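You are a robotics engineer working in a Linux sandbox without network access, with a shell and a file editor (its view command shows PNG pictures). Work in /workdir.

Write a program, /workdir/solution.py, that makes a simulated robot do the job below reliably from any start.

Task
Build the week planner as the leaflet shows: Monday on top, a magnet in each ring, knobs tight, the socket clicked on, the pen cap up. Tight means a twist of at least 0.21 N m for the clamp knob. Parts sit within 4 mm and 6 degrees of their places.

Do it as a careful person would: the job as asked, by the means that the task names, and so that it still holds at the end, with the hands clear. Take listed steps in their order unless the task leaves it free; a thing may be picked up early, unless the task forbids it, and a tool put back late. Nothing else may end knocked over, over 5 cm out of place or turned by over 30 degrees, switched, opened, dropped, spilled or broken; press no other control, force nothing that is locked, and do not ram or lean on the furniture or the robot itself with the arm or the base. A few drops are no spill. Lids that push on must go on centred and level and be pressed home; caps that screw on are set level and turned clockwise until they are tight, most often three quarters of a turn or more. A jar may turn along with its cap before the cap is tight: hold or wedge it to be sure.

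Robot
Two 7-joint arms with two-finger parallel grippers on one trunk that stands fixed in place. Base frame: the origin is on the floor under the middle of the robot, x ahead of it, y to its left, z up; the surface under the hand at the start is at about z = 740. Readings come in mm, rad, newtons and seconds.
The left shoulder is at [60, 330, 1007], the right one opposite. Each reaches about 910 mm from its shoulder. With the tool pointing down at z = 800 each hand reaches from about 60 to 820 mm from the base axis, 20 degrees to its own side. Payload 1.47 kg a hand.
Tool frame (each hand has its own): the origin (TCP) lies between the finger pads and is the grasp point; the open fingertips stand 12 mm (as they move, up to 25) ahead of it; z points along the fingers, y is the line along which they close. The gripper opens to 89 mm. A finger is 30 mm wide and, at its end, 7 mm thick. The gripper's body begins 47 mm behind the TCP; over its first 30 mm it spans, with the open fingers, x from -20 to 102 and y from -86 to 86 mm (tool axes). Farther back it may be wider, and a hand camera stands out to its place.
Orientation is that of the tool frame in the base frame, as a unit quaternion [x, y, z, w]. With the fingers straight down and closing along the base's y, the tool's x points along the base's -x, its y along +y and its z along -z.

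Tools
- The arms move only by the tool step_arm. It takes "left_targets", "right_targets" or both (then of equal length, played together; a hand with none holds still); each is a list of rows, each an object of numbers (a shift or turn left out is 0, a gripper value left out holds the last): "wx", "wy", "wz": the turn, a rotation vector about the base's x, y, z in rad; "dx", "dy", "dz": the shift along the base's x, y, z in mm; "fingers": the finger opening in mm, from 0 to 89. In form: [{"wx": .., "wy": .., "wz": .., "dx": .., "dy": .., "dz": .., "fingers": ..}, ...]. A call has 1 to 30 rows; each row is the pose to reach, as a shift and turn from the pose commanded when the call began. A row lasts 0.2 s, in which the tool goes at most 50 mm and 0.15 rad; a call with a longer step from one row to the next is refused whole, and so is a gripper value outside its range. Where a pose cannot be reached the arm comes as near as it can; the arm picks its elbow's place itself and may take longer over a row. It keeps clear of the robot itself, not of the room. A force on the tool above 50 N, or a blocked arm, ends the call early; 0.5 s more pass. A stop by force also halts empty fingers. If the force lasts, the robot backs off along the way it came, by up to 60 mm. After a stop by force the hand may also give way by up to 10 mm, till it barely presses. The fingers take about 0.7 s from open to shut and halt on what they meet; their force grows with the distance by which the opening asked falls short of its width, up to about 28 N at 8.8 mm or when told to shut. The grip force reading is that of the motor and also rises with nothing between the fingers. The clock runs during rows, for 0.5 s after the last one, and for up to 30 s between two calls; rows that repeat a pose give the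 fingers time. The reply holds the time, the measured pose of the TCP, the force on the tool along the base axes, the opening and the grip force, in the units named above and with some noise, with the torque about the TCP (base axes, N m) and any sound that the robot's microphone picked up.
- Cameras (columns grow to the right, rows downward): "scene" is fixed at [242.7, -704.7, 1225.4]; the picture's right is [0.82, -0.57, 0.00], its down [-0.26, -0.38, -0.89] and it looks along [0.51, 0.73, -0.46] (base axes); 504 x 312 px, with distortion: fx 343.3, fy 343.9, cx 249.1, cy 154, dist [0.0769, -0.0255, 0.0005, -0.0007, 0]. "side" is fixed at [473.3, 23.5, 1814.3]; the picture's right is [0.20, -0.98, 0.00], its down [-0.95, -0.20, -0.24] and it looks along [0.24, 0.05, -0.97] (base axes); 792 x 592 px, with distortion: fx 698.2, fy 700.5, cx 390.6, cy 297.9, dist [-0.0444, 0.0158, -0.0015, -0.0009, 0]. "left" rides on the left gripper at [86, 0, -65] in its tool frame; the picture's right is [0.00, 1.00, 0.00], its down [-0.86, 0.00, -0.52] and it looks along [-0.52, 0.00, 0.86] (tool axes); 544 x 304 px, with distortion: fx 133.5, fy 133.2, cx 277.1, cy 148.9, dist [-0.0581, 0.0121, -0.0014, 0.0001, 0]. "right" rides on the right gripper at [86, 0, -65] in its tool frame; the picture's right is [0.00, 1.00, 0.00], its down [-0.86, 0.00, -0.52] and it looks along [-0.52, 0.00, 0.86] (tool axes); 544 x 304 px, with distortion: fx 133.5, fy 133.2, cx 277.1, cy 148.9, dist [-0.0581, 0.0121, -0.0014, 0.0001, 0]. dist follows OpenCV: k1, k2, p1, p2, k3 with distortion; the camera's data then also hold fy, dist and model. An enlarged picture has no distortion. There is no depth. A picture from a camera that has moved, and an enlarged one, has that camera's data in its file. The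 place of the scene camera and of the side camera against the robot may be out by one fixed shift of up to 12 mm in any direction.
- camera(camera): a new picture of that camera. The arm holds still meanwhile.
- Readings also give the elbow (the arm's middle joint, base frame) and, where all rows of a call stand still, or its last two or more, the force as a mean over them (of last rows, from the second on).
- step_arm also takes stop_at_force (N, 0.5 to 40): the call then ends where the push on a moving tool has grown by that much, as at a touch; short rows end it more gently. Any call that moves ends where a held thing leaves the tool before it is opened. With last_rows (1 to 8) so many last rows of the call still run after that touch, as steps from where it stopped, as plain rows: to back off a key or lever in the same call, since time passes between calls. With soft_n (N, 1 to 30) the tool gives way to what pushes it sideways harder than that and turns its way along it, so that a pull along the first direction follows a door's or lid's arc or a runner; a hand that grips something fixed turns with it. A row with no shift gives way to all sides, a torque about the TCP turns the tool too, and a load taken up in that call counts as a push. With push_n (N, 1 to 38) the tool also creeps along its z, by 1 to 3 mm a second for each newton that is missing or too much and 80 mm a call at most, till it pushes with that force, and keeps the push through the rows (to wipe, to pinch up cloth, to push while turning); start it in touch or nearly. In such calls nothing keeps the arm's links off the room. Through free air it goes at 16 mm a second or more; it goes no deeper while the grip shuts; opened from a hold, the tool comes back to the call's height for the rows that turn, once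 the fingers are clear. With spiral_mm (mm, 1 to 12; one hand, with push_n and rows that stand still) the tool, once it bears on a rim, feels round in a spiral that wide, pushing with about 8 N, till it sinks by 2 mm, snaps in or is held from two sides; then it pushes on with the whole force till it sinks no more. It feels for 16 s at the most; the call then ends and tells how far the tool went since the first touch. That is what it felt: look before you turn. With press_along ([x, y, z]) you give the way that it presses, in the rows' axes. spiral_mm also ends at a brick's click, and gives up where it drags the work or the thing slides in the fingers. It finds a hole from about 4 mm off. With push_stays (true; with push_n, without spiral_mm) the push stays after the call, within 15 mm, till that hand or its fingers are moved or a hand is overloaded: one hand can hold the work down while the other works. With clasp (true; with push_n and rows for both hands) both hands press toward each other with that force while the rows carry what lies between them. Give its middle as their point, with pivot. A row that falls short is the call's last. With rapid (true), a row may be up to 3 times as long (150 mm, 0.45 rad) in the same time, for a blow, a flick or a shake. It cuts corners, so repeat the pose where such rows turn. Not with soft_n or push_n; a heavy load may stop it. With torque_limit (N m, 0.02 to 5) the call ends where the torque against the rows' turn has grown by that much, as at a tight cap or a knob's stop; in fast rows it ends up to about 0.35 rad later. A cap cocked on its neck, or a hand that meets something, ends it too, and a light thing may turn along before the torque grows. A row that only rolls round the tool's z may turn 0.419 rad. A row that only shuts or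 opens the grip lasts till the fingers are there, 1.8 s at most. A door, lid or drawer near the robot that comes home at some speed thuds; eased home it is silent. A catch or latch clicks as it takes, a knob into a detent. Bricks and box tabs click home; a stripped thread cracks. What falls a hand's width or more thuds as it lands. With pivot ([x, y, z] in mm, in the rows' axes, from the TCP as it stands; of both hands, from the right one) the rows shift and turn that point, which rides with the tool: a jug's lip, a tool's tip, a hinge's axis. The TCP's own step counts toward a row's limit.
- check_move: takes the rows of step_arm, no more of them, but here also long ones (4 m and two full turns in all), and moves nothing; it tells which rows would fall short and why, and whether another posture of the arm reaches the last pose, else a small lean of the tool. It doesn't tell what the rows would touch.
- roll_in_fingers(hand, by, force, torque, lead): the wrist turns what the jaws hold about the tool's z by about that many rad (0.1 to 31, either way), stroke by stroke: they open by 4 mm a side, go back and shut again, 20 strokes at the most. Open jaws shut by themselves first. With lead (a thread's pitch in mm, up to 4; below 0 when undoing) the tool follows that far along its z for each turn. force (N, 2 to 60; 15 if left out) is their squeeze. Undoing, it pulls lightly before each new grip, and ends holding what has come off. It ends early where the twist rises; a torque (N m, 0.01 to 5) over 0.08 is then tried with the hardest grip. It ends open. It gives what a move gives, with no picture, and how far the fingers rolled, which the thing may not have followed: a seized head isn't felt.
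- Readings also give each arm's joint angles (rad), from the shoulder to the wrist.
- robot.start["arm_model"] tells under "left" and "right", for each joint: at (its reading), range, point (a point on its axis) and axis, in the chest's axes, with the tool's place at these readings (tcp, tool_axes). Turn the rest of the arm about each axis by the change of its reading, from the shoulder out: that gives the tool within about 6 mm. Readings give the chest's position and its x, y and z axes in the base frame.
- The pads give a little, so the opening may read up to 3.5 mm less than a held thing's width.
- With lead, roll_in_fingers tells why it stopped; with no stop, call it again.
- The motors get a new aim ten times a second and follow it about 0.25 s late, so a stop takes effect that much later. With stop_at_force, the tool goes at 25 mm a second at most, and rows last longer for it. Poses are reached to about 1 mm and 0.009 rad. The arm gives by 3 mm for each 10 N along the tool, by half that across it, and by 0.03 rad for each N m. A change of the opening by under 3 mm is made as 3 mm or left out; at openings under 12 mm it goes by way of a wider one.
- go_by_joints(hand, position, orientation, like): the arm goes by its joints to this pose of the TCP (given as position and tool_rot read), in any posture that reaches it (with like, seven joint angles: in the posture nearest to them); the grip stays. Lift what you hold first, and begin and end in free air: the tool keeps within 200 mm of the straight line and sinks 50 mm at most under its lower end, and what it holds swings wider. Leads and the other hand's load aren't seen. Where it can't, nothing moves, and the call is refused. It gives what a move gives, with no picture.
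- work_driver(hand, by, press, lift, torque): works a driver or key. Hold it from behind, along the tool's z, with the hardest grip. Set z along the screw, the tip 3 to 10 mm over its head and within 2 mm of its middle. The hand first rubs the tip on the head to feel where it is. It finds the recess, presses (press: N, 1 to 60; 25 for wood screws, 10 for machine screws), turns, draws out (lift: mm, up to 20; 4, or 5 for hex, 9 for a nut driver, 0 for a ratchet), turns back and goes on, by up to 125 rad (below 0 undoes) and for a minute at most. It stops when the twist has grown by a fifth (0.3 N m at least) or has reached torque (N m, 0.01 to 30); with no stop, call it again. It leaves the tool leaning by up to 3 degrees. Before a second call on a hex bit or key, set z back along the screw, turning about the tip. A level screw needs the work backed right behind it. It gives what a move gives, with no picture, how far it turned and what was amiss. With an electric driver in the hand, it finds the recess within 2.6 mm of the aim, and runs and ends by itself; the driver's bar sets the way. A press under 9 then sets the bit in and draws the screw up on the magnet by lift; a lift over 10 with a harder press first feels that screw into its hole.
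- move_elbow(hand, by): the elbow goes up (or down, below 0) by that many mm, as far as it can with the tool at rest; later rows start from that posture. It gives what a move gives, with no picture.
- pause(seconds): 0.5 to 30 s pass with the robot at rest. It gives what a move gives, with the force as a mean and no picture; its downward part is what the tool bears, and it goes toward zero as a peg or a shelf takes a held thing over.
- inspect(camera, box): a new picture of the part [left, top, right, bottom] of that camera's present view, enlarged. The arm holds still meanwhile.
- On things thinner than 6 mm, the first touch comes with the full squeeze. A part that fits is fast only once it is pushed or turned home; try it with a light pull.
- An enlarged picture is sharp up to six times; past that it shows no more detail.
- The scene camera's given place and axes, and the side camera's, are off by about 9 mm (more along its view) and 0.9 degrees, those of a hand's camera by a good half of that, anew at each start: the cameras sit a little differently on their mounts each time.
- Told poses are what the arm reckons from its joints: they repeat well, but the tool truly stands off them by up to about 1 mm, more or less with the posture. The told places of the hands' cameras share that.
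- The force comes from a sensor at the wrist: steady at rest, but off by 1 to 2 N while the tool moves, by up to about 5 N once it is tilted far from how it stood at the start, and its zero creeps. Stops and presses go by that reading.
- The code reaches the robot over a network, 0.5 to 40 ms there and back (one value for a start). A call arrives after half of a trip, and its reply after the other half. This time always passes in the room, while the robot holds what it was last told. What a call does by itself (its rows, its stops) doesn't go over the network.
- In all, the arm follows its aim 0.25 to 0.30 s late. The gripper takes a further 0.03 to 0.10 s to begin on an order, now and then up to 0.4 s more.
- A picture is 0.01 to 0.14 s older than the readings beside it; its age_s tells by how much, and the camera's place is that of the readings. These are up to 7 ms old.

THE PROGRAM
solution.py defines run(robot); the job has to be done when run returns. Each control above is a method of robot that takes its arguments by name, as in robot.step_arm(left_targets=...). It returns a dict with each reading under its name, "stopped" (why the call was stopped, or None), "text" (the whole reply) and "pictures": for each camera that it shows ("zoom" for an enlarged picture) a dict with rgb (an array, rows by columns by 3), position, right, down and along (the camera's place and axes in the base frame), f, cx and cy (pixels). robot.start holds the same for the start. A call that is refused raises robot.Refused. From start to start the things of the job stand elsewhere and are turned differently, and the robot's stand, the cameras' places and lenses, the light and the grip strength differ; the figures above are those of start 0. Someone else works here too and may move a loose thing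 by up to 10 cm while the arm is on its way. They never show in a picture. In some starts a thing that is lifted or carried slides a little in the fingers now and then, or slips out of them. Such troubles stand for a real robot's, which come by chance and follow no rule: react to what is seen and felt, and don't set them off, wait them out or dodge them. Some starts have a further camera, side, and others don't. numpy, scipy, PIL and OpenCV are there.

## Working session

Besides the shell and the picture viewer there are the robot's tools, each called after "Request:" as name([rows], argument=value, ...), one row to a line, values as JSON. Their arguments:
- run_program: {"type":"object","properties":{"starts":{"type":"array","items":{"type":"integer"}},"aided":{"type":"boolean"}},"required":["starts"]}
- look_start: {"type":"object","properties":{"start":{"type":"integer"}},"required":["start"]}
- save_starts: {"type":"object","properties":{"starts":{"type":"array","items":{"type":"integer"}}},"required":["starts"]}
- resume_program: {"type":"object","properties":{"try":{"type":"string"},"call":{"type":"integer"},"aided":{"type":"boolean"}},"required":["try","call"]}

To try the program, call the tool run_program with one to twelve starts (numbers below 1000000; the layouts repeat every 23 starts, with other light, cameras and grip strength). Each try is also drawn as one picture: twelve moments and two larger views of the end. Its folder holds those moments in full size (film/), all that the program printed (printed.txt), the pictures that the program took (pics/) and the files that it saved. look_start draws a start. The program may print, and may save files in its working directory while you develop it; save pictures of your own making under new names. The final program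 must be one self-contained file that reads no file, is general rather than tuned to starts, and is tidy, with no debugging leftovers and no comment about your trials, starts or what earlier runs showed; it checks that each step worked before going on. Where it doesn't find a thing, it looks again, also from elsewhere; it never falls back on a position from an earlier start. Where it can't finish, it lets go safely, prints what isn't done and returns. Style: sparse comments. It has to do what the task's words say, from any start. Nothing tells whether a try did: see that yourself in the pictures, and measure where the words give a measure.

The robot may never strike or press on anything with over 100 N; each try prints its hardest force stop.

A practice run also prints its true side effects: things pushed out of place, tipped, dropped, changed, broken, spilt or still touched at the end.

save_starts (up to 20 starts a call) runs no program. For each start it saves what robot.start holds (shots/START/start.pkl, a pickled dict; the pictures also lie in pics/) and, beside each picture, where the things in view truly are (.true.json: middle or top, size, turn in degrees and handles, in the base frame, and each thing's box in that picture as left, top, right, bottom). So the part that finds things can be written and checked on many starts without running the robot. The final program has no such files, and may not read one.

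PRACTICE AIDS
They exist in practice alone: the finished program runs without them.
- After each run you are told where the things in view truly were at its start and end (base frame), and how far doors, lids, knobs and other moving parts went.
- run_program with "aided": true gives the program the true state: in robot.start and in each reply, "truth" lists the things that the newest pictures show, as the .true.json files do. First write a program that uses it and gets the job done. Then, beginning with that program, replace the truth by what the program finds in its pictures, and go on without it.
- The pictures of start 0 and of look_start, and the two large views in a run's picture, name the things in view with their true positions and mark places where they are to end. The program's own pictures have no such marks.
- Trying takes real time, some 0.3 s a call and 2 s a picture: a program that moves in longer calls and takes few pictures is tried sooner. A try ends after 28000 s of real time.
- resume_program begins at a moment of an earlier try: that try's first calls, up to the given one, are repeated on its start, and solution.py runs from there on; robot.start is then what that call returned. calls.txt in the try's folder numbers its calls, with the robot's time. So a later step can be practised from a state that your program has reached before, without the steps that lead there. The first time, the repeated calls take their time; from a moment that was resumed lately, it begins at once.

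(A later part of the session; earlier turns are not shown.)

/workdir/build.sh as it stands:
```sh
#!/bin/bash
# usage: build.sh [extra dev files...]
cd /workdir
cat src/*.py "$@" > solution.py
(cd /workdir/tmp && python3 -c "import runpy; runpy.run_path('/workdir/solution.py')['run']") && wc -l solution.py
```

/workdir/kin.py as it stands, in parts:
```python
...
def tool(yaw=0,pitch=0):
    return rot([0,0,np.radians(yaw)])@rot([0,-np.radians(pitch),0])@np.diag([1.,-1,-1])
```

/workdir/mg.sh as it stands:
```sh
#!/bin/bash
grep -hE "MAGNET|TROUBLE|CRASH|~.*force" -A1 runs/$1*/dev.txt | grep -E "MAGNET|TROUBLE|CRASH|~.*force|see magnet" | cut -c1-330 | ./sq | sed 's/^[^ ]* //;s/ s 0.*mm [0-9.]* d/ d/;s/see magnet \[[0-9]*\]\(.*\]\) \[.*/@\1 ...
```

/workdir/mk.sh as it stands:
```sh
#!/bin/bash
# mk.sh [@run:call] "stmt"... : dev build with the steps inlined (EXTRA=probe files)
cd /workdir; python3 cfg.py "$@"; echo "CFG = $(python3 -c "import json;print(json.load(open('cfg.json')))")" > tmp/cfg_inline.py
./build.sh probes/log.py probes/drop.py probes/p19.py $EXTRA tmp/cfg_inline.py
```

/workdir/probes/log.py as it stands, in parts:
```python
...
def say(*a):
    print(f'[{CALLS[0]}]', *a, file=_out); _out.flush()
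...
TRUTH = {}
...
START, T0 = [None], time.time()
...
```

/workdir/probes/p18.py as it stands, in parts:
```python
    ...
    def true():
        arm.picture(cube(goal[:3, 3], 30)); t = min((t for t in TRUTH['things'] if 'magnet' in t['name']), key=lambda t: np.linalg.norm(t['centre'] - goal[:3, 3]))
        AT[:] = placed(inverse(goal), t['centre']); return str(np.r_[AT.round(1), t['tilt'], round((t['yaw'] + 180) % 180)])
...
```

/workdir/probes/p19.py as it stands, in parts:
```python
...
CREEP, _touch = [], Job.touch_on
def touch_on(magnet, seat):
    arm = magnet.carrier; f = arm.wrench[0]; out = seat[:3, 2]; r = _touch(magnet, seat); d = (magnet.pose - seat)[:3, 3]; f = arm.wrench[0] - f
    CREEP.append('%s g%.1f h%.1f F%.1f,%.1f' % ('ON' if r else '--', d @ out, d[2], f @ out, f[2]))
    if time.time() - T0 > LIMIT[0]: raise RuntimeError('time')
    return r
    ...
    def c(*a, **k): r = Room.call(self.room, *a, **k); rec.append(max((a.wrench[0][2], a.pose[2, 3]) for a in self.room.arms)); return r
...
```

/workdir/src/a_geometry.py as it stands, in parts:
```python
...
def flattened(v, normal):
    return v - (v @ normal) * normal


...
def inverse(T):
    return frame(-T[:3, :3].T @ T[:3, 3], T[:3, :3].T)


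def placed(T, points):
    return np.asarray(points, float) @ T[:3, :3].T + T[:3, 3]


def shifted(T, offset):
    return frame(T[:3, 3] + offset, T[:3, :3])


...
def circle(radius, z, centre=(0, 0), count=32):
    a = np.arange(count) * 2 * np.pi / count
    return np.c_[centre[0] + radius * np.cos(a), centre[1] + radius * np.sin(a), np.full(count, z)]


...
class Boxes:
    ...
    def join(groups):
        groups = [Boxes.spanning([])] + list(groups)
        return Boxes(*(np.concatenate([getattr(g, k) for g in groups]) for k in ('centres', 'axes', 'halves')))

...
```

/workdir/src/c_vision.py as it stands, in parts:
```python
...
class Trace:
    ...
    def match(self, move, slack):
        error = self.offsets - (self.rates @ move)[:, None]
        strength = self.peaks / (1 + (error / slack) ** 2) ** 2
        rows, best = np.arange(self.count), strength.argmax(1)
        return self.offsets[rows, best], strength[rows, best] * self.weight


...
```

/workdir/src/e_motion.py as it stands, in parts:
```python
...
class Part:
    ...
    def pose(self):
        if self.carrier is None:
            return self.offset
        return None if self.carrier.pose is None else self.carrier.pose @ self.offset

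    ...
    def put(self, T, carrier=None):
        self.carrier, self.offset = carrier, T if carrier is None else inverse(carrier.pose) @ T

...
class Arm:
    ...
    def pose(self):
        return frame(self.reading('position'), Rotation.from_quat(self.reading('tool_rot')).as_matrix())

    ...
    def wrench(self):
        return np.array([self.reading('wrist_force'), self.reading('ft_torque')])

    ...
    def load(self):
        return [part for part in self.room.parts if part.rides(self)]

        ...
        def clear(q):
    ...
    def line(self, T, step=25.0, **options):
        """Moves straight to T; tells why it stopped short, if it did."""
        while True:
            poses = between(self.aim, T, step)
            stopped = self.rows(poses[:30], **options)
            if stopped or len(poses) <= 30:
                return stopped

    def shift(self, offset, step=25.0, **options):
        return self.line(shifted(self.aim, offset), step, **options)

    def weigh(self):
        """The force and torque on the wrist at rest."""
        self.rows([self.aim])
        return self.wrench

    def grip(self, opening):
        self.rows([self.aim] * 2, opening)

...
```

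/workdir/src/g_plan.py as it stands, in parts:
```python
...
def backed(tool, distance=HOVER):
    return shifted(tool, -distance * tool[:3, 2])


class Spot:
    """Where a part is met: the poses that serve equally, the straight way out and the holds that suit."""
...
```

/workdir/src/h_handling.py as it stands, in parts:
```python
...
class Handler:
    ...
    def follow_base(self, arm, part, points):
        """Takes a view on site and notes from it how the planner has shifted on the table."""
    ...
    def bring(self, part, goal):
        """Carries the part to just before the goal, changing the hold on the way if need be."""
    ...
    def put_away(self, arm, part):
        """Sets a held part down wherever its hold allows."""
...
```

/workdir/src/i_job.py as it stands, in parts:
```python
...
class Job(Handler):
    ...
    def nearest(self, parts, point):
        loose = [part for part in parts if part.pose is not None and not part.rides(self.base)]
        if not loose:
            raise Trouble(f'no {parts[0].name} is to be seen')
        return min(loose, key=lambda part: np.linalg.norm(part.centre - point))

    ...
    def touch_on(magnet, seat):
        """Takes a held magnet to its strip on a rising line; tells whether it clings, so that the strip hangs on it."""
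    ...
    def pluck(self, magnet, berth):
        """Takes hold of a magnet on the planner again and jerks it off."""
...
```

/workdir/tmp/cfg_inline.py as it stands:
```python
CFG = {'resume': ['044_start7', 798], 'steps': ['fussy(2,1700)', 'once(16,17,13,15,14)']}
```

```bash
cd /workdir && grep -h "~" runs/060*/dev.txt runs/058*/dev.txt runs/059*/dev.txt | sed 's/^[^ ]* *//' | cut -c1-150 | sed 's/[0-9.]\+/N/g' | sort | uniq -c; ./mg.sh 057 | cut -c1-20,21-400 | awk '{n=length($0); print substr($0,1,3) " ... " substr($0,(n>135?n-135:4))}' | head -40; python3 - <<'E'
import json,glob
t=json.load(open(glob.glob('/workdir/shots/7/pics/*right*.true.json')[0]))
t=t['things'] if isinstance(t,dict) else t
print([x for x in t if 'magnet' in x['name']][:1])
E
```

```text
      1 ~ step_arm heard: thud
      2 ~ step_arm stopped in row N (right hand): the held thing left the tool; the commanded pose is now the measured one
 4  ... 0.1N+12.0 [-11.4 -0.5 -1.1] t90 b[0.2 0.2 0] y-90 | q 0.15 d [0.56 0.83 -1.1]
 4  ... 0.2N+10.4 1.1N+0.8 [-12.5 -0.5 -2.1] t90 b[0 0 0] y-90 | q 0.17 d [0.36 -0.28 -2.06]
 4  ... 0.1N+8.8 0.7N+0.8 [-11.4 -1.5 -1.1] t90 b[-0.3 0.2 0] y-90 | q 0.20 d [0.6 -1.19 -1.73]
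 4  ... 0.2N+8.8 -0.3N+1.6 [-12.4 -2.5 -1.1] t89 b[0.7 0.4 0] y-90 | q 0.20 d [0.79 -2.65 -1.08]
 4  ... 0.4N+6.4 0.9N+1.6 [-11.9 -4.5 -0.1] t90 b[-1.3 0.8 0] y-90 | q 0.20 d [0.11 -3.08 -0.4]
 4  ... 0.4N+9.6 2.6N+0.0 2.0N+0.0 1.4N+0.0 [-12 -5.5 -2.1] t90 b[-0.5 0.5 0] y-90 | q 0.27 d [0.12 -3.84 -1.79]
TRO ... UBLE the magnet does not cling | q 0.10 d [0 0.14 0]
 4  ... 5N+0.0 2.2N+0.0 1.6N+0.0 1.3N+0.0 1.5N+0.0 1.4N+0.0 1.7N+0.0 1.1N+0.8 3.4N+0.0 2.2N+0.0 2.7N+0.0 [-46.6 1.5 -0.1] t90 b[-0.3 1.3 0] y-91
 4  ... -0.3N+9.6 [-10.9 0.5 -0.1] t90 b[0.6 0.6 0] y-91 | q 0.16 d [0.21 -0.94 -0.45]
 4  ... 0.0N+8.0 0.4N+1.6 [-11.7 1.5 -2.1] t90 b[-0.8 0.8 0] y-91 | q 0.20 d [0.43 -0.19 -1.61]
 4  ... -0.1N+8.0 [-11 2.5 -2.1] t90 b[-0.3 0.8 0] y-91 | q 0.23 d [0.35 0.52 -1.49]
 4  ... 0.2N+7.2 -0.2N+1.6 2.0N+0.0 [-11.8 1.5 -4.1] t89 b[0.3 0 0] y-91 | q 0.27 d [0.69 0.1 -4.94]
TRO ... UBLE the magnet does not cling | q 0.11 d [-0.92 -0.16 -0.8]
 4  ... .2N+0.0 3.5N+0.0 3.3N+0.0 2.1N+0.0 2.7N+0.0 3.0N+0.0 3.0N+0.0 2.3N+0.0 1.9N+0.0 2.9N+0.0 2.0N+0.0 [-47.9 -0.5 0.9] t90 b[0.3 0.9 0] y-91
 4  ... -0.1N+9.6 3.2N+0.0 [-10.8 -1.5 -3.1] t91 b[0.2 0.6 0] y-91 | q 0.52 d [-0.21 -0.26 -3.48]
 4  ... -0.2N+10.4 [-11.8 -1.5 0.9] t91 b[0.4 0.8 0] y-91 | q 0.51 d [-0.08 0.1 -0.1]
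 4  ... .2N+8.0 2.7N+0.0 2.3N+0.0 2.8N+0.0 2.1N+0.0 2.8N+0.0 3.1N+0.0 3.0N+0.0 [-12 0.5 1.9] t90 b[-0.6 0.1 0] y-90 | q 0.49 d [0.35 -0.94 0.26]
 4  ... 0.0N+8.0 2.4N+0.0 1.8N+0.0 [-12.2 -0.5 1.9] t89 b[-1.1 0.9 0] y-90 | q 0.50 d [0.11 0.05 0.48]
 3  ... -0.2N+10.4 [-11 -0.5 -1] t90 b[-0.5 1.1 0] y-90 | q 0.36 d [-0.11 0.01 -0.32]
 3  ... -0.0N+8.8 [-11 -0.5 -1] t91 b[0.2 1 0] y-90 | q 0.39 d [0.13 -0.59 -0.3]
TRO ... UBLE the magnet does not cling | q 0.23 d [-0.48 0.01 0.32]
 3  ... 0 3.4N+0.0 3.3N+0.0 4.0N+0.0 1.7N+0.0 3.8N+0.0 2.6N+0.0 2.5N+0.0 2.6N+0.0 3.0N+0.0 1.9N+0.0 2.3N+0.0 [-48 -0.5 -1] t90 b[0.9 0.6 0] y-91
 3  ... 0N+12.0 3.4N+0.0 1.2N+0.8 4.3N+0.0 3.5N+0.0 2.4N+0.0 3.8N+0.0 2.4N+0.0 [-12 -1.5 -3] t91 b[0.2 1.3 0] y-91 | q 0.39 d [0.23 -0.85 -2.28]
 3  ... -0.2N+8.8 3.6N+0.0 4.2N+0.0 2.3N+0.0 2.9N+0.0 [-11 2.5 -2] t90 b[0.2 1.2 0] y-91 | q 0.44 d [0.21 1.91 -2.37]
TRO ... UBLE the magnet does not cling | q 0.08 d [0.39 -0.01 -0.2]
 3  ... 0 1.8N+0.0 3.2N+0.0 4.0N+0.0 2.4N+0.0 1.8N+0.0 2.1N+0.0 1.9N+0.0 2.3N+0.0 1.1N+0.8 4.1N+0.0 2.9N+0.0 [-48 -0.5 -2] t90 b[0.2 1.1 0] y-90
 3  ... 0.1N+10.4 [-12 0.5 -1] t90 b[0.4 0.6 0] y-90 | q 0.33 d [0.06 -0.54 -0.91]
 3  ... .0 1.1N+1.6 2.4N+0.0 2.0N+0.0 4.0N+0.0 2.5N+0.0 3.5N+0.0 3.9N+0.0 3.4N+0.0 [-11 0.5 -3] t91 b[0 0.6 0] y-91 | q 0.40 d [0.12 0.61 -3.25]
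 3  ... 0.1N+8.0 2.4N+0.0 [-11 1.5 0] t91 b[0.2 0.5 0] y-90 | q 0.39 d [0.25 0.29 -0.15]
 3  ... 0.2N+6.4 0.3N+1.6 1.1N+0.8 [-12 -0.5 1] t91 b[-0.1 0.9 0] y-90 | q 0.40 d [0.27 -0.61 0.76]
TRO ... UBLE the right arm was stopped on its way
 2  ... 0.1N+10.4 2.7N+0.0 [-11.3 0.5 -0.2] t90 b[0.1 0.8 0] y-90 | q 0.44 d [-0.39 0.52 -0.3]
 2  ... 0.1N+7.2 0.7N+1.6 [-11.8 -0.5 0.8] t91 b[-0.6 1.6 0] y-90 | q 0.46 d [-0.43 0.03 0.29]
 2  ... 0.2N+5.6 0.5N+1.6 [-11.5 0.5 1.8] t91 b[-0.5 0.6 0] y-90 | q 0.46 d [-0.44 0.72 1.32]
 2  ... -0.1N+5.6 0.4N+0.8 [-10.8 -0.5 -0.2] t90 b[-0.4 0.8 0] y-90 | q 0.46 d [-0.19 -1.03 -1.05]
TRO ... UBLE the magnet does not cling | q 0.07 d [-0.22 -0.02 0.15]
TRO ... UBLE the magnet is not where it was
 1  ... N+1.6 0.5N+1.6 4.3N+0.0 2.4N+0.0 2.3N+0.0 1.0N+1.6 3.4N+0.0 2.0N+0.0 2.0N+0.0 1.2N+0.8 4.1N+0.0 [-48.5 3.4 1.9] t91 b[1.5 -0.5 0.7] y-92
 1  ... 0.0N+12.0 [-12.3 0.4 -0.1] t91 b[0.7 -0.5 0.7] y-92 | q 0.52 d [0.12 0.56 -0.67]
 1  ... 0.1N+4.8 -2.7N+4.0 [-11.6 -1.6 -0.1] t90 b[-1.4 0.4 0.7] y-93 | q 0.53 d [-0.07 -0.59 0.03]
[{'name': 'pin magnet', 'centre': [559.0, 146.0, 751.0], 'size': [22.0, 21.0, 23.0], 'yaw': -70.0, 'tilt': 0, 'foot_top_z': [740.0, 763.0], 'box': [359, 141, 369, 150]}]
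```

```bash
cd /workdir && python3 - <<'E'
import pickle,re,numpy as np
L=pickle.load(open('runs/060_start7/log.pkl','rb'))
out=[]
for l in open('runs/060_start7/dev.txt'):
    m=re.match(r'\[\d+\]\s+site (\d+) q (\S+) n \d+ d \[(.*?)\] \[(.*?)\]',l)
    if m:
        p=L[int(m[1])]; z=p['tool'][:3,2]; y=p['tool'][:3,1]; d=np.array(m[3].split(),float); r=np.array(m[4].split(),float)
        out.append('%.1f/%.1f/%.1f'%(np.degrees(np.arctan2(z[1],z[0])),d[0],r[1])); last=(p['hand'],np.degrees(np.arcsin(z[2])).round(),y.round(2),p['w'])
    if 'MAGNET' in l: print(l.split()[2],''.join('+' if w=='ON' else '-' for w in l.split() if w in('ON','--')),l.split()[-2],last[:3],' '.join(out)); out=[]
E
ls runs/060_start7 runs/060_start7/pics | head -20; grep held runs/060*/dev.txt | cut -c1-80
```

```text
1 -+ y-90 ('left', np.float64(-0.0), array([ 0., -1.,  0.])) 0.2/0.3/0.3 0.2/-0.2/0.5 0.2/-0.7/-0.3
1 ---------- y-87 ('left', np.float64(-0.0), array([ 0.05, -1.  ,  0.  ])) 0.2/-5.1/-0.1 1.6/-1.3/-0.1 2.1/1.0/0.0 2.1/-1.8/-0.2 2.6/-0.1/0.2 2.4/-0.7/0.1 2.4/-0.1/0.4 2.4/-0.3/0.4 2.4/-0.6/0.7 2.4/-0.6/0.1 3.0/-0.6/0.1
1 -+ y-86 ('left', np.float64(-0.0), array([ 0.06, -1.  , -0.  ])) 2.9/-1.6/-0.1 3.1/-1.4/0.3 3.6/-0.0/0.4
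1 -+ y-85 ('left', np.float64(0.0), array([ 0.07, -1.  ,  0.  ])) 3.6/-0.1/0.1 3.6/-1.9/-0.3 4.1/-0.9/0.1
0 ---------- y-86 ('left', np.float64(-10.0), array([ 0.07, -1.  ,  0.  ])) 4.6/-0.6/-0.5 4.5/-0.8/-0.5 4.7/-0.1/-0.3 4.5/-0.1/-0.3 4.5/0.2/-0.4 4.1/-0.0/-0.3 4.2/0.2/-0.0 4.2/-0.6/-0.1 4.2/-0.2/-0.4 4.2/0.4/-0.3 4.0/-0.5/-0.2
4 + y-86 ('right', np.float64(15.0), array([-0.07,  1.  , -0.  ])) 4.1/-0.9/-0.1 4.3/-1.2/-0.7
4 + y-86 ('right', np.float64(15.0), array([-0.08,  1.  , -0.  ])) 4.3/0.6/-0.7 4.4/0.5/-0.4
4 + y-86 ('right', np.float64(15.0), array([-0.07,  1.  , -0.  ])) 4.4/0.4/0.0 4.2/-0.2/-0.3
4 ---------- y-86 ('right', np.float64(15.0), array([-0.07,  1.  , -0.  ])) 4.2/-0.1/-0.3 4.2/1.1/0.4 4.2/1.5/0.3 4.2/-1.3/0.3 4.2/-0.3/0.2 4.4/0.5/0.5 4.4/0.2/0.5 4.2/-0.1/0.5 4.2/0.9/0.2 4.2/-1.2/0.2 4.2/1.6/0.2
2 + y-86 ('right', np.float64(-0.0), array([-0.08,  1.  , -0.  ])) 4.5/0.2/0.0 4.4/-3.0/-0.6
2 -+ y-86 ('right', np.float64(-0.0), array([-0.07,  1.  , -0.  ])) 4.5/0.2/-0.8 4.4/-0.1/-0.6 3.8/-1.9/-0.5
2 -------+ y-87 ('right', np.float64(-0.0), array([-0.06,  1.  , -0.01])) 4.0/0.5/-0.7 3.9/-0.7/-0.6 3.4/1.4/-0.3 3.3/-0.0/-0.4 3.3/-0.2/-0.0 3.3/0.3/-0.3 3.3/-0.1/-0.4 3.4/-0.2/-0.8 3.2/-2.1/-0.3
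3 -+ y-87 ('left', np.float64(0.0), array([-0.06,  1.  ,  0.  ])) 3.1/0.0/-0.6 3.5/0.6/-0.2 3.4/-0.3/-0.5
3 + y-87 ('left', np.float64(-0.0), array([-0.06,  1.  , -0.  ])) 3.4/0.3/-0.3 3.5/0.3/-0.4
3 --+ y-87 ('left', np.float64(-0.0), array([-0.06,  1.  , -0.  ])) 3.5/-0.3/-0.4 3.5/0.2/-0.4 3.3/-0.4/-0.3 3.4/-0.2/-0.3
runs/060_start7:
calls.txt
dev.txt
film
film.png
log.pkl
pics
printed.txt
solution.py

runs/060_start7/pics:
1001_zoom.json
1001_zoom.png
1015_zoom.json
1015_zoom.png
1030_zoom.json
1030_zoom.png
1045_zoom.json
1045_zoom.png
1060_zoom.json
[809]   held 15.3 true[0.7 0.6 0.2] y-88 t0
[1069]   held 14.7 true[-1.1 -0.4  0.5] y-76 t0
[1249]   held 15.3 true[-0.8  0.7 -0.3] y-107 t0
[1477]   held 15.3 true[0.4 0.7 0.5] y-72 t0
[1639]   held 14.7 true[-0.9 -0.5  0.4] y-85 t0
```

```bash
cd /workdir && cat > probes/p21.py <<'E'
def trials(job, level, plan, limit):
    strip = job.strips[level]; magnet = None
    for force, opening, high in plan:
        if time.time() - T0 > limit: break
        ring = strip.pose @ job.rings[level]; out = ring[:3, 2]; around = placed(ring, circle(70, 0))
        if magnet is None:
            magnet = job.nearest(job.magnets, ring[:3, 3])
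            spot = Spot([ring @ spin for spin in magnet.kind.spins[6::12]], 35 * out, lambda hold: hold.tool[2, 2] < -0.95)
            berth = job.bring(magnet, spot); arm, seat = berth.arm, inverse(strip.pose) @ berth.pose
            say('TRIAL new', arm.hand, arm.pose[:3, 2].round(2), arm.width)
        def tr():
            job.follow_base(arm, magnet, around); r = strip.pose @ job.rings[level]
            m, s = (min((t for t in TRUTH.get('things', []) if w in t['name']), key=lambda t: np.linalg.norm(t['centre'] - r[:3, 3]), default=None) for w in ('magnet', 'strip'))
            d = (m['centre'] - r[:3, 3]) - (s['centre'] - strip.centre)
            return d, '%s t%d y%d' % (d.round().astype(int), m['tilt'], (m['yaw'] - s['yaw'] + 90) % 180 - 90)
        for k in range(5):
            job.follow_base(arm, magnet, around); rest = arm.weigh()[0]
            on = job.touch_on(magnet, strip.pose @ seat)
            if not on or k == 4: break
            arm.shift(9 * out, 30)
        rec = [''.join(c[0] for c in CREEP)]; CREEP.clear()
        F = lambda: arm.wrench[0] - rest
        arm.shift((high - (magnet.pose - strip.pose @ seat)[2, 3]) * Z)
        for k in range(6):
            if F() @ out > force: break
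            arm.shift(-0.8 * out)
        rec.append('F%.1f,%.1f' % (F() @ out, F()[2])); rec.append(tr()[1])
        magnet.put(strip.pose @ seat, job.base); arm.grip(opening); rec.append('w%.1f F%.1f' % (arm.width, F() @ out))
        if opening < 30: rec.append(tr()[1]); arm.grip(36)
        d, words = tr(); say('TRIAL', level, force, opening, *rec, words); ring = strip.pose @ job.rings[level]
        if d[2] < -14: arm.line(backed(arm.aim), 20); magnet.put(None); magnet = None; continue
        magnet.put(shifted(magnet.pose, (ring - magnet.pose)[:3, 3] + flattened(d, out)), job.base)
        try: job.pluck(magnet, berth)
        except Trouble: magnet = None
    if magnet: arm.shift(26 * out, 10); job.put_away(arm, magnet)
E
EXTRA=probes/p21.py ./mk.sh @044_start7:798 "trials(job,0,[(3.5,19.5,4)]*30,800)"
```

```text
2485 solution.py
```

Request:
resume_program(try="044_start7", call=798, aided=true)

```text
start 7: the program ran to its end; ended at 1961 s after 765 calls; force stops 0; side effects: none; picture: runs/061_start7/film.png
truly, at the start (base frame, mm): planner base middle [699.0, 53.0, 760.0], turned -115.0 degrees; grooved post middle [714.0, -154.0, 751.0], turned -82.0 degrees; grooved post middle [696.0, -228.0, 751.0], turned -89.0 degrees; head rail middle [666.0, -284.0, 750.0], turned 4.0 degrees; day strip middle [729.0, 360.0, 759.0], turned -90.0 degrees; pin magnet middle [559.0, 146.0, 751.0], turned -70.0 degrees; day strip middle [553.0, 373.0, 755.0], turned -90.0 degrees; pin magnet middle [531.0, 94.0, 751.0], turned -107.0 degrees; day strip middle [787.0, 340.0, 743.0], turned -91.0 degrees; pin magnet middle [531.0, 46.0, 751.0], turned -88.0 degrees; day strip middle [573.0, 353.0, 743.0], turned -90.0 degrees;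 pin magnet middle [555.0, -9.0, 751.0], turned -87.0 degrees; day strip middle [671.0, 333.0, 759.0], turned -105.0 degrees; pin magnet middle [535.0, -97.0, 751.0], turned -76.0 degrees; planner pen middle [825.0, 320.0, 751.0], turned -180.0 degrees; mini eraser middle [879.0, -278.0, 753.0], turned -8.0 degrees
truly, at the end (base frame, mm): planner base middle [604.0, 17.0, 760.0], turned -94.0 degrees; grooved post middle [631.0, 131.0, 856.0], turned -94.0 degrees; grooved post middle [616.0, -99.0, 856.0], turned 86.0 degrees; head rail middle [623.0, 16.0, 944.0], turned 86.0 degrees; day strip middle [624.0, 15.0, 795.0], turned -94.0 degrees; pin magnet middle [521.0, 220.0, 752.0], turned -85.0 degrees; day strip middle [624.0, 15.0, 825.0], turned -94.0 degrees; pin magnet middle [592.0, -13.0, 767.0], turned 123.0 degrees; day strip middle [624.0, 16.0, 855.0], turned -94.0 degrees; pin magnet middle [579.0, -35.0, 766.0], turned -62.0 degrees; day strip middle [624.0, 16.0, 885.0], turned -94.0 degrees; pin magnet middle [582.0, -179.0, 752.0], turned -66.0 degrees; day strip middle [624.0, 16.0, 915.0], turned -94.0 degrees; pin magnet middle [578.0, 4.0, 766.0], turned 25.0 degrees; planner pen middle [825.0, 320.0, 751.0], turned -180.0 degrees; mini eraser middle [879.0, -278.0, 753.0], turned -8.0 degrees
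```

```bash
cd /workdir; grep -hE "TRIAL|CRASH|TROUBLE" runs/061*/dev.txt | ./sq | sed 's/^[^ ]* TRIAL//' | cut -c1-200
```

```text
 new left [0.98 0 -0.18] 15.3
 0 3.5 19.5 - F4.3,1.0 [-12 -2 6] t91 y0 w20.1 F0.1 [-47 -4 -29] t100 y-2 [-47 -4 -29] t100 y-2
 new right [0.98 0 -0.17] 15.3
 0 3.5 19.5 O- F5.9,0.6 [-11 0 5] t91 y1 w18.9 F-0.1 [-11 0 1] t90 y0 [-11 0 1] t90 y0
 0 3.5 19.5 - F4.5,0.7 [-11 1 5] t90 y0 w20.1 F0.2 [-11 1 2] t90 y0 [-11 1 2] t90 y0
 0 3.5 19.5 - F3.6,-0.2 [-11 -1 2] t91 y1 w20.1 F0.1 [-13 0 -6] t101 y-1 [-13 0 -6] t101 y-1
 0 3.5 19.5 - F4.4,-4.2 [-11 -1 3] t90 y0 w20.1 F2.4 [-13 -1 -7] t105 y7 [-13 -1 -7] t105 y7
 0 3.5 19.5 - F4.7,0.0 [-13 -1 4] t105 y7 w21.3 F0.1 [-13 -1 0] t103 y8 [-13 -1 0] t103 y8
 0 3.5 19.5 OO- F3.8,-0.1 [-13 -3 4] t103 y8 w21.9 F3.6 [-13 -2 4] t103 y8 [-14 -1 0] t109 y5
 0 3.5 19.5 - F4.4,-1.0 [-15 0 2] t110 y3 w21.9 F0.6 [-14 0 2] t110 y3 [-14 0 1] t110 y3
 0 3.5 19.5 - F4.2,0.8 [-15 -1 4] t110 y4 w21.9 F0.4 [-14 -1 4] t110 y3 [-14 -1 4] t110 y3
 0 3.5 19.5 - F4.7,0.9 [-15 2 3] t110 y3 w21.9 F0.6 [-15 1 2] t110 y3 [-15 2 -3] t118 y1
 0 3.5 19.5 - F4.5,-1.0 [-15 -2 2] t119 y0 w21.9 F0.7 [-15 -2 2] t119 y0 [-15 -2 2] t119 y0
 0 3.5 19.5 - F4.5,-1.5 [-15 0 3] t119 y0 w21.9 F0.5 [-15 0 3] t119 y0 [-15 0 3] t119 y0
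 0 3.5 19.5 - F3.5,0.6 [-15 0 3] t119 y1 w21.9 F3.4 [-15 0 3] t119 y1 [-15 1 -3] t129 y0
 0 3.5 19.5 - F3.6,-0.1 [-15 -1 3] t129 y0 w21.9 F0.3 [-15 -1 3] t129 y0 [-15 -1 3] t130 y0
 0 3.5 19.5 OO- F4.0,-0.2 [-15 2 3] t129 y0 w21.9 F4.2 [-15 2 2] t129 y0 [-15 2 1] t135 y-1
 0 3.5 19.5 - F5.5,-0.8 [-16 3 -1] t131 y-1 w21.6 F0.4 [-16 3 -1] t131 y-1 [-42 14 -29] t100 y-54
 new right [0.99 -0.02 -0.17] 15.3
 0 3.5 19.5 - F3.9,-0.5 [-12 1 6] t94 y4 w20.1 F-0.1 [-11 1 2] t90 y0 [-11 1 2] t90 y0
 0 3.5 19.5 O- F5.0,0.4 [-12 0 5] t90 y0 w20.1 F0.1 [-12 0 3] t90 y0 [-12 0 3] t90 y0
 0 3.5 19.5 - F4.2,0.1 [-12 0 4] t90 y0 w19.5 F0.3 [-12 1 2] t91 y0 [-12 1 2] t91 y0
 0 3.5 19.5 - F4.8,0.1 [-12 3 3] t89 y0 w19.5 F0.3 [-15 4 -7] t106 y2 [-15 4 -7] t106 y2
[1398] TROUBLE the magnet has fallen off
 new right [0.98 -0.04 -0.17] 15.3
 0 3.5 19.5 O- F4.3,0.5 [-11 1 5] t89 y0 w20.1 F-0.0 [-11 1 3] t90 y0 [-11 1 3] t90 y0
 0 3.5 19.5 - F4.4,0.1 [-12 3 5] t90 y0 w20.1 F0.3 [-12 2 2] t90 y0 [-12 2 2] t90 y0
 0 3.5 19.5 - F4.2,-0.3 [-12 5 2] t88 y1 w20.1 F0.2 [-12 5 -1] t90 y0 [-12 5 -1] t90 y0
 0 3.5 19.5 - F4.8,0.3 [-12 2 1] t87 y1 w19.2 F0.2 [-14 3 -6] t101 y-7 [-14 3 -6] t101 y-7
 0 3.5 19.5 - F3.8,-0.4 [-11 2 6] t89 y1 w18.9 F0.2 [-11 3 5] t90 y0 [-11 3 5] t90 y0
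```

```bash
cd /workdir && python3 - <<'E'
s=open('probes/p21.py').read()
i=s.index("        for k in range(5):"); j=s.index("        rec.append('F%.1f,%.1f'")
s=s[:i]+'''        job.follow_base(arm, magnet, around); seated = strip.pose @ seat @ inverse(magnet.offset); rec = []
        arm.line(shifted(seated, 5 * out + high * Z), 8); rest = arm.weigh()[0]
        F = lambda: arm.wrench[0] - rest
        def press():
            for k in range(14):
                if F() @ out > force: break
                arm.shift(-0.8 * out)
        press(); rec.append('%.1f:%.1f' % ((arm.pose - seated)[2, 3], F()[2]))
        for k in range(4): arm.shift(-0.9 * Z); rec.append('%.1f:%.1f' % ((arm.pose - seated)[2, 3], F()[2]))
        press()
'''+s[j:]
s=s.replace("        except Trouble: magnet = None\n","        except Trouble: magnet = None; continue\n        if d @ out > 12.7 and d[2] < -5: arm.shift(60 * out + 10 * Z, 10); arm.shift(200 * arm.side * Y); arm.grip(40); magnet.put(None); magnet = None; arm.shift(80 * Z)\n")
s=s.replace("rec.append(tr()[1]); arm.grip(36)","arm.grip(36)")
open('probes/p21.py','w').write(s)
E
EXTRA=probes/p21.py ./mk.sh @044_start7:798 "trials(job,0,[(2,19.5,5)]*30,800)"
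```

```text
2485 solution.py
```

Request:
resume_program(try="044_start7", call=798, aided=true)

```text
start 7: the program ran to its end; ended at 1839 s after 582 calls; force stops 0; side effects: planner magnet on the floor; planner magnet on the floor; picture: runs/062_start7/film.png
truly, at the start (base frame, mm): planner base middle [699.0, 53.0, 760.0], turned -115.0 degrees; grooved post middle [714.0, -154.0, 751.0], turned -82.0 degrees; grooved post middle [696.0, -228.0, 751.0], turned -89.0 degrees; head rail middle [666.0, -284.0, 750.0], turned 4.0 degrees; day strip middle [729.0, 360.0, 759.0], turned -90.0 degrees; pin magnet middle [559.0, 146.0, 751.0], turned -70.0 degrees; day strip middle [553.0, 373.0, 755.0], turned -90.0 degrees; pin magnet middle [531.0, 94.0, 751.0], turned -107.0 degrees; day strip middle [787.0, 340.0, 743.0], turned -91.0 degrees; pin magnet middle [531.0, 46.0, 751.0], turned -88.0 degrees; day strip middle [573.0, 353.0, 743.0], turned -90.0 degrees; pin magnet middle [555.0, -9.0, 751.0], turned -87.0 degrees; day strip middle [671.0, 333.0, 759.0], turned -105.0 degrees; pin magnet middle [535.0, -97.0, 751.0], turned -76.0 degrees; planner pen middle [825.0, 320.0, 751.0], turned -180.0 degrees; mini eraser middle [879.0, -278.0, 753.0], turned -8.0 degrees
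truly, at the end (base frame, mm): planner base middle [605.0, 24.0, 760.0], turned -94.0 degrees; grooved post middle [633.0, 137.0, 856.0], turned -94.0 degrees; grooved post middle [617.0, -93.0, 856.0], turned 86.0 degrees; head rail middle [624.0, 22.0, 944.0], turned 86.0 degrees; day strip middle [625.0, 21.0, 795.0], turned -94.0 degrees; pin magnet middle [541.0, 232.0, 750.0], turned 27.0 degrees; day strip middle [625.0, 23.0, 825.0], turned -94.0 degrees; pin magnet middle [656.0, 505.0, 10.0], turned -174.0 degrees; day strip middle [625.0, 22.0, 855.0], turned -94.0 degrees; pin magnet middle [570.0, -15.0, 765.0], turned 75.0 degrees; day strip middle [625.0, 22.0, 885.0], turned -94.0 degrees; pin magnet middle [1197.0, -296.0, 10.0], turned 65.0 degrees; day strip middle [625.0, 23.0, 915.0], turned -94.0 degrees; pin magnet middle [590.0, -14.0, 767.0], turned 48.0 degrees; planner pen middle [825.0, 320.0, 751.0], turned -180.0 degrees; mini eraser middle [879.0, -278.0, 753.0], turned -8.0 degrees
```

```bash
cd /workdir; grep -hE "TRIAL|CRASH|TROUBLE" runs/062*/dev.txt | ./sq | sed 's/^[^ ]* TRIAL//;s/ 0 2 19.5//' | cut -c1-200
```

```text
 new left [0.98 0.01 -0.18] 15.3
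 4.6:0.4 4.6:0.3 3.7:0.8 3.0:0.7 1.3:0.6 F2.8,0.6 [-12 -1 3] t89 y0 w20.1 F-0.2 [-46 -3 -29] t100 y-8
 new left [0.99 0 -0.17] 15.3
 4.5:-3.5 4.5:-2.3 3.4:-1.7 2.9:-0.9 2.4:-1.4 F3.8,1.1 [-12 0 4] t89 y1 w20.1 F0.0 [-12 0 4] t90 y0
 5.1:0.0 4.6:0.5 4.1:0.7 3.1:0.7 2.0:0.8 F2.9,0.8 [-12 -2 2] t90 y-1 w20.1 F0.0 [-12 -2 0] t90 y0
 5.0:0.6 4.9:2.2 4.9:2.0 4.3:3.5 -0.1:-1.6 F2.3,-3.0 [-12 -2 0] t89 y1 w19.5 F-0.2 [-12 -2 -1] t90 y0
 4.8:0.5 4.2:0.9 3.5:0.8 3.1:0.8 2.2:0.9 F2.8,0.9 [-12 -3 0] t89 y1 w19.5 F-0.2 [-12 -3 -5] t95 y0
 4.6:0.0 4.6:-0.3 4.0:0.5 3.5:0.6 1.8:0.7 F3.0,0.7 [-12 -2 2] t92 y3 w20.1 F0.4 [-11 -2 2] t90 y0
 4.8:0.6 4.0:1.4 3.9:1.0 3.5:1.1 2.2:1.2 F3.5,1.2 [-12 -2 1] t84 y6 w21.6 F-1.4 [-26 -5 -28] t180 y-39
 new left [0.98 -0.02 -0.18] 15.3
 5.5:0.5 4.7:1.0 3.7:0.8 3.2:1.0 2.2:1.0 F2.8,1.0 [-11 -2 3] t90 y0 w18.9 F0.0 [-11 -2 -1] t90 y0
 5.0:0.7 5.1:2.1 1.3:-2.5 1.4:-3.2 1.1:-2.0 F2.7,-2.0 [-11 1 1] t88 y0 w20.1 F0.1 [-11 1 1] t89 y0
 4.7:0.9 4.6:2.5 4.6:2.4 4.0:3.2 0.3:-1.1 F2.6,-1.1 [-11 1 0] t88 y0 w19.5 F-0.3 [-12 0 -1] t90 y0
 4.6:0.4 4.5:0.2 3.7:0.9 2.9:1.0 2.4:1.1 F4.0,1.1 [-12 -1 3] t91 y0 w19.5 F0.2 [-12 -1 -4] t90 y1
 5.5:0.4 4.5:0.7 3.5:0.3 2.3:0.2 1.8:0.6 F3.0,0.6 [-11 -3 2] t90 y0 w21.9 F-0.1 [-16 -3 -6] t102 y2
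 new right [0.98 -0.04 -0.17] 15.3
 4.9:0.8 4.4:0.6 4.3:0.7 2.1:0.9 2.1:0.7 F3.3,0.7 [-11 2 3] t90 y0 w20.1 F0.2 [-11 1 1] t90 y1
 5.0:1.1 4.7:2.2 4.7:2.5 4.6:3.9 1.7:-3.7 F3.5,-0.5 [-11 1 1] t89 y0 w19.5 F0.2 [-11 1 0] t90 y0
 4.9:0.1 4.0:0.8 3.5:0.7 3.2:0.6 1.6:0.6 F2.8,0.6 [-11 2 1] t90 y1 w20.1 F0.1 [-13 4 -6] t101 y-8
 new left [0.98 -0.05 -0.17] 14.7
 5.4:1.0 5.4:2.1 2.8:1.0 2.9:0.4 2.8:2.1 F3.5,2.1 [-11 1 4] t90 y-1 w19.5 F-0.1 [-11 1 4] t90 y0
 5.2:-1.2 5.2:-0.9 5.0:2.6 5.0:2.5 -0.2:-2.6 F2.5,-2.6 [-12 0 0] t89 y-3 w20.1 F0.2 [-12 0 0] t90 y-1
 5.3:0.2 5.2:1.8 5.2:3.5 -0.2:-3.7 0.9:-2.8 F2.6,-2.8 [-12 0 0] t89 y-3 w20.1 F0.1 [-12 0 -1] t90 y0
 5.0:0.5 5.0:2.1 3.8:-0.6 3.4:1.8 3.0:3.8 F3.2,3.6 [-12 1 3] t90 y-1 w19.5 F0.1 [-12 1 3] t90 y0
 7.1:23.7 4.1:0.6 3.5:1.4 2.9:1.3 2.4:1.4 F3.1,1.4 [-11 0 3] t87 y-6 w20.1 F0.3 [-11 0 1] t90 y0
 5.0:-0.2 4.6:0.8 4.1:0.9 3.3:1.0 1.8:0.9 F3.3,0.9 [-11 1 2] t90 y0 w20.1 F-0.1 [-11 1 0] t90 y0
 4.6:0.5 4.6:0.4 4.0:0.6 3.4:0.6 1.7:0.8 F3.2,0.8 [-11 -1 2] t90 y1 w19.5 F0.1 [-12 0 -5] t97 y8
 4.7:0.1 4.0:0.6 3.6:0.6 2.9:0.7 2.2:0.6 F3.0,0.6 [-12 -1 3] t90 y1 w21.6 F-0.0 [-15 0 -6] t102 y17
[1380] TROUBLE no magnet is to be seen
[1380] CRASH Traceback (most recent call last): | File "solution.py", line 2448, in main | try: exec(line, dict(globals(), job=job, N=N, go=go, whole=whole, tolerant=tolerant, once=once)) | File "<str
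```

```bash
cd /workdir; for r in 054 055 056; do sed -n '/^def trials/,$p' runs/$r*/solution.py | sed -n '/for .* in plan/,/say(.TRIAL/p' | cut -c1-200; grep -h TRIAL runs/$r*/dev.txt | ./sq | sed 's/^[^ ]* TRIAL//' | sed 's/true.*//' | cut -c1-75 | head -36| paste - - ; done
```

```text
    for step, end in plan:
        arm.line(shifted(seated, 36 * out), 10); rest = arm.weigh(); r1 = rel() - r0
        seated = shifted(seated, (((arm.pose - seated)[:3, 3] @ out) - r1[2]) * out)
        s = arm.line(shifted(seated, end * out), step); F = (arm.wrench - rest)[0] @ ring[:3, :3]; at = (arm.pose - seated)[:3, 3] @ ring[:3, :3]
        r2 = rel() - r0
        for n in range(6):
            if (arm.wrench - rest)[0] @ out > 1.2: break
            arm.shift(-0.8 * out)
        t = twist(); say('TRIAL', (step, end), t, 'before', r1.round(1), 'after', r2.round(1), 'hand', at.round(1), 'F', F.round(1), n, s, 'base', truly(job.base))
 r0 [35.97 -0.09 15.07]	 (2, 0) -0.0 before [-0.1 0 35] after [0 0 0] hand [0.3 -0.4 -0.5] F [0 0 0
 (4, 0) 0.0 before [0.9 0 38] after [1 -1 0] hand [0.5 -1.6 0.8] F [-0.5 0.	 (6, 0) -0.0 before [-0.1 -1 35] after [1 0 0] hand [0.4 -0.8 0] F [0.2 0.3
 (9, 0) 0.01 before [-0.1 0 35] after [0 -1 0] hand [-0.3 -1.4 -0.2] F [-0.	 (12, 0) -0.01 before [-0.1 0 36] after [0 -1 0] hand [-0.4 -1.4 -0.3] F [0
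 (4, -1.5) -0.02 before [-0.1 -1 36] after [1 -1 0] hand [0.8 -1.3 -0.2] F 	 (6, -1.5) 0.01 before [-0.1 -1 35] after [0 -1 0] hand [0.7 -1.1 -1] F [-0
 (9, -1.5) 0.0 before [-1.1 0 37] after [0 -1 0] hand [0.9 -1.4 0.3] F [-0.	 (12, -1.5) 0.13 before [-1.1 0 36] after [-2 0 1] hand [0 -0.3 -0.2] F [-1
 (18, -1) 0.01 before [0.9 -1 31] after [1 0 0] hand [-0.5 -0.9 -1.9] F [0 	 (2, 0) 0.01 before [1.9 0 39] after [2 0 0] hand [0.7 -1.3 -0.2] F [0.3 0 
 (4, 0) 0.01 before [0.9 -1 36] after [0 -1 0] hand [0.3 -1.2 0.3] F [0.1 0	 (6, 0) -0.0 before [0.9 -1 35] after [0 0 0] hand [0 -0.9 -0.5] F [0 0 0.4
 (9, 0) -0.0 before [-0.1 -1 36] after [0 -1 0] hand [0.4 -1.5 0] F [0.4 0.	 (12, 0) 0.0 before [-1.1 0 34] after [-1 0 0] hand [0.2 -1 -0.3] F [0 -0.1
 (4, -1.5) 0.0 before [-1.1 0 36] after [-1 0 0] hand [0.2 -1.3 -1.2] F [-0	 (6, -1.5) 0.19 before [-1.1 -1 37] after [-1 0 0] hand [0.5 -0.9 -0.4] F [
 (9, -1.5) 0.0 before [-0.1 0 32] after [1 0 0] hand [-0.3 -1.4 -1.6] F [0.	 (12, -1.5) 0.01 before [0.9 0 38] after [0 -1 0] hand [0.5 -1.6 -1.2] F [0
 (18, -1) 0.16 before [-0.1 0 37] after [0 0 0] hand [-0.1 -1 -0.3] F [-1.4	
    for step, end in plan:
        arm.line(shifted(seated, 36 * out), 10); rest = arm.weigh(); r1 = rel() - r0
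        seated = shifted(seated, (((arm.pose - seated)[:3, 3] @ out) - r1[2]) * out)
        s = arm.line(shifted(seated, end * out), step); F = (arm.wrench - rest)[0] @ ring[:3, :3]; at = (arm.pose - seated)[:3, 3] @ ring[:3, :3]
        r2 = rel() - r0
        for n in range(9):
            if (arm.wrench - rest)[0] @ out < 3: break
            arm.shift(0.8 * out)
        n = n, ((arm.wrench - rest)[0] @ ring[:3, :3]).round(1)
        t = twist(); say('TRIAL', (step, end), t, 'after', r2.round(1), 'hand', at.round(1), 'F', F.round(1), n, s, 'base', truly(job.base))
 r0 [35.97 -0.09 15.07]	 (1.5, -4.5) -0.0 after [1 -1 0] hand [0.8 -1.1 -2.8] F [-1.1 0.8 3.9] (2, 
 (12, -3) 0.01 after [0 0 0] hand [0.2 -1 -1.4] F [-1.1 1.2 4.3] (2, array(	 (12, -4.5) -0.01 after [0 0 0] hand [1.4 -0.9 -2.9] F [-0.1 0.7 3.7] (4, a
 (12, -6) 0.19 after [1 -3 0] hand [1.5 -1.5 -4.1] F [0.6 0.3 3.6] (5, arra	 (8, -4.5) 0.04 after [1 -1 0] hand [0.5 -1.1 -3.1] F [-1 0.8 4.4] (2, arra
 (18, -4.5) 0.2 after [0 0 0] hand [0.2 -0.5 -2.7] F [-1.9 1.9 4.6] (5, arr	 (5, -5) -0.0 after [1 0 0] hand [0.4 -0.6 -4.2] F [0.2 0.2 2.8] (0, array(
 (18, -6) 0.01 after [1 -1 0] hand [1.2 -0.3 -4.4] F [-0.3 1.6 4.5] (6, arr	 (1.5, -4.5) 0.01 after [1 0 1] hand [0.8 -0.4 -2.6] F [-0.7 1.1 4.2] (5, a
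 (12, -3) 0.0 after [0 0 0] hand [0.6 -0.8 -1.5] F [-1.3 1.2 4.1] (2, array	 (12, -4.5) -0.0 after [-1 0 0] hand [0 -0.2 -3.5] F [-1.7 2 4.4] (6, array
 (12, -6) 0.23 after [0 -3 0] hand [1 -1.5 -4.3] F [0.2 0.2 3.9] (5, array(	 (8, -4.5) 0.01 after [0 0 0] hand [1.1 -1 -2.1] F [-0.7 0.2 4.2] (3, array
 (18, -4.5) 0.0 after [-1 0 0] hand [0 -0.9 -2.9] F [-1.4 0.8 4.5] (4, arra	 (5, -5) 0.24 after [-1 1 -1] hand [0.8 -0.4 -3.5] F [-1.2 2.3 4.7] (5, arr
 (18, -6) 0.19 after [-1 0 0] hand [0.2 0 -4.6] F [-1.7 2.2 4.7] (5, array(	 (1.5, -4.5) -0.0 after [1 1 0] hand [0.5 -0.7 -3] F [-0.1 0.5 2.9] (0, arr
 (12, -3) 0.01 after [1 0 0] hand [0.8 -1.5 -1] F [-0.5 0.2 4.2] (2, array(	 (12, -4.5) 0.26 after [0 1 0] hand [0.9 -0.8 -2.5] F [-0.7 1.3 4.4] (3, ar
 (12, -6) 0.23 after [1 -1 0] hand [1.9 -1.3 -3.4] F [0.6 0.4 3.8] (6, arra	 (8, -4.5) 0.0 after [1 1 0] hand [0.8 -1.2 -3.3] F [-0.3 -0.2 3] (0, array
 (18, -4.5) 0.3 after [0 -1 -1] hand [0.8 -2.2 -2.6] F [-0.2 0.1 3.7] (3, a	 (5, -5) 0.0 after [1 1 0] hand [0.5 -1.2 -3.5] F [-0.1 0.1 3.7] (1, array(
 (18, -6) 0.0 after [0 1 0] hand [0.3 -0.1 -5.1] F [-1.9 2.2 4.4] (5, array	
 4 slow -0.0 [1 0 0] F -0.0 11 at -0.8 	 4 (11, 6) 0.01 [0 0 1] F 1.9 0 at -0.8 
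 4 (11, 8) -0.01 [0 1 1] F 1.4 0 at -0.8 	 4 (15, 6) -0.0 [-1 0 1] F 1.4 0 at -0.8 
 4 (15, 8) 0.01 [-1 0 1] F 1.4 0 at -0.8 	 4 (15, 10) 0.18 [1 -2 0] F 1.3 0 at -0.8 
 4 slow -0.0 [1 0 0] F 0.3 12 at -0.4 	 4 (22, 8) -0.0 [1 0 0] F 1.2 0 at -0.4 
 4 (23, 11) 0.23 [0 0 0] F 0.3 2 at -2.0 	 4 slow -0.01 [2 0 0] F 0.1 11 at -0.8 
 4 (8, 6) 0.22 [3 0 0] F 1.8 0 at -0.8 	 4 slow 0.01 [2 1 0] F -0.1 12 at -0.4 
 4 (11, 6) 0.0 [1 1 0] F 0.0 1 at -1.2 	 4 (11, 8) 0.0 [1 1 0] F 1.4 0 at -1.2 
 4 (15, 6) 0.0 [1 0 0] F 1.1 1 at -2.0 	 4 (15, 8) 0.23 [2 -2 0] F 2.2 0 at -2.0 
 4 slow -0.01 [2 1 0] F 0.4 11 at -0.8 	 4 (15, 10) -0.0 [2 1 0] F 1.3 0 at -0.8 
 4 (22, 8) 0.22 [3 2 0] F 0.7 1 at -1.6 	 4 slow 0.0 [3 1 0] F 0.0 13 at -2.0 
 4 (23, 11) 0.25 [1 0 0] F 2.2 0 at -2.0 	 4 slow 0.0 [2 2 0] F -0.1 12 at -1.6 
 4 (8, 6) 0.25 [1 1 0] F 1.5 0 at -1.6 	 4 slow 0.01 [2 2 0] F 0.1 13 at -2.0 
 4 (11, 6) 0.25 [4 0 -1] F 2.3 0 at -2.0 	 4 slow 0.01 [2 2 0] F 0.2 12 at -1.6 
 4 (11, 8) -0.0 [2 1 0] F 1.9 0 at -1.6 	 4 (15, 6) 0.0 [2 2 0] F 1.8 0 at -1.6 
 4 (15, 8) -0.01 [2 2 0] F 1.6 0 at -1.6 	 4 (15, 10) 0.26 [3 -1 0] F 1.3 0 at -1.6 
 4 slow 0.01 [2 2 0] F -0.2 13 at -2.0 	 4 (22, 8) 0.22 [2 0 0] F 2.1 0 at -2.0 
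 4 slow 0.0 [3 2 0] F -0.1 12 at -1.6 	 4 (23, 11) 0.25 [3 0 0] F 1.3 0 at -1.6 
 4 slow -0.01 [2 2 0] F 0.3 11 at -0.4 	 4 (8, 6) -0.0 [2 2 0] F 0.4 2 at -2.0 
```

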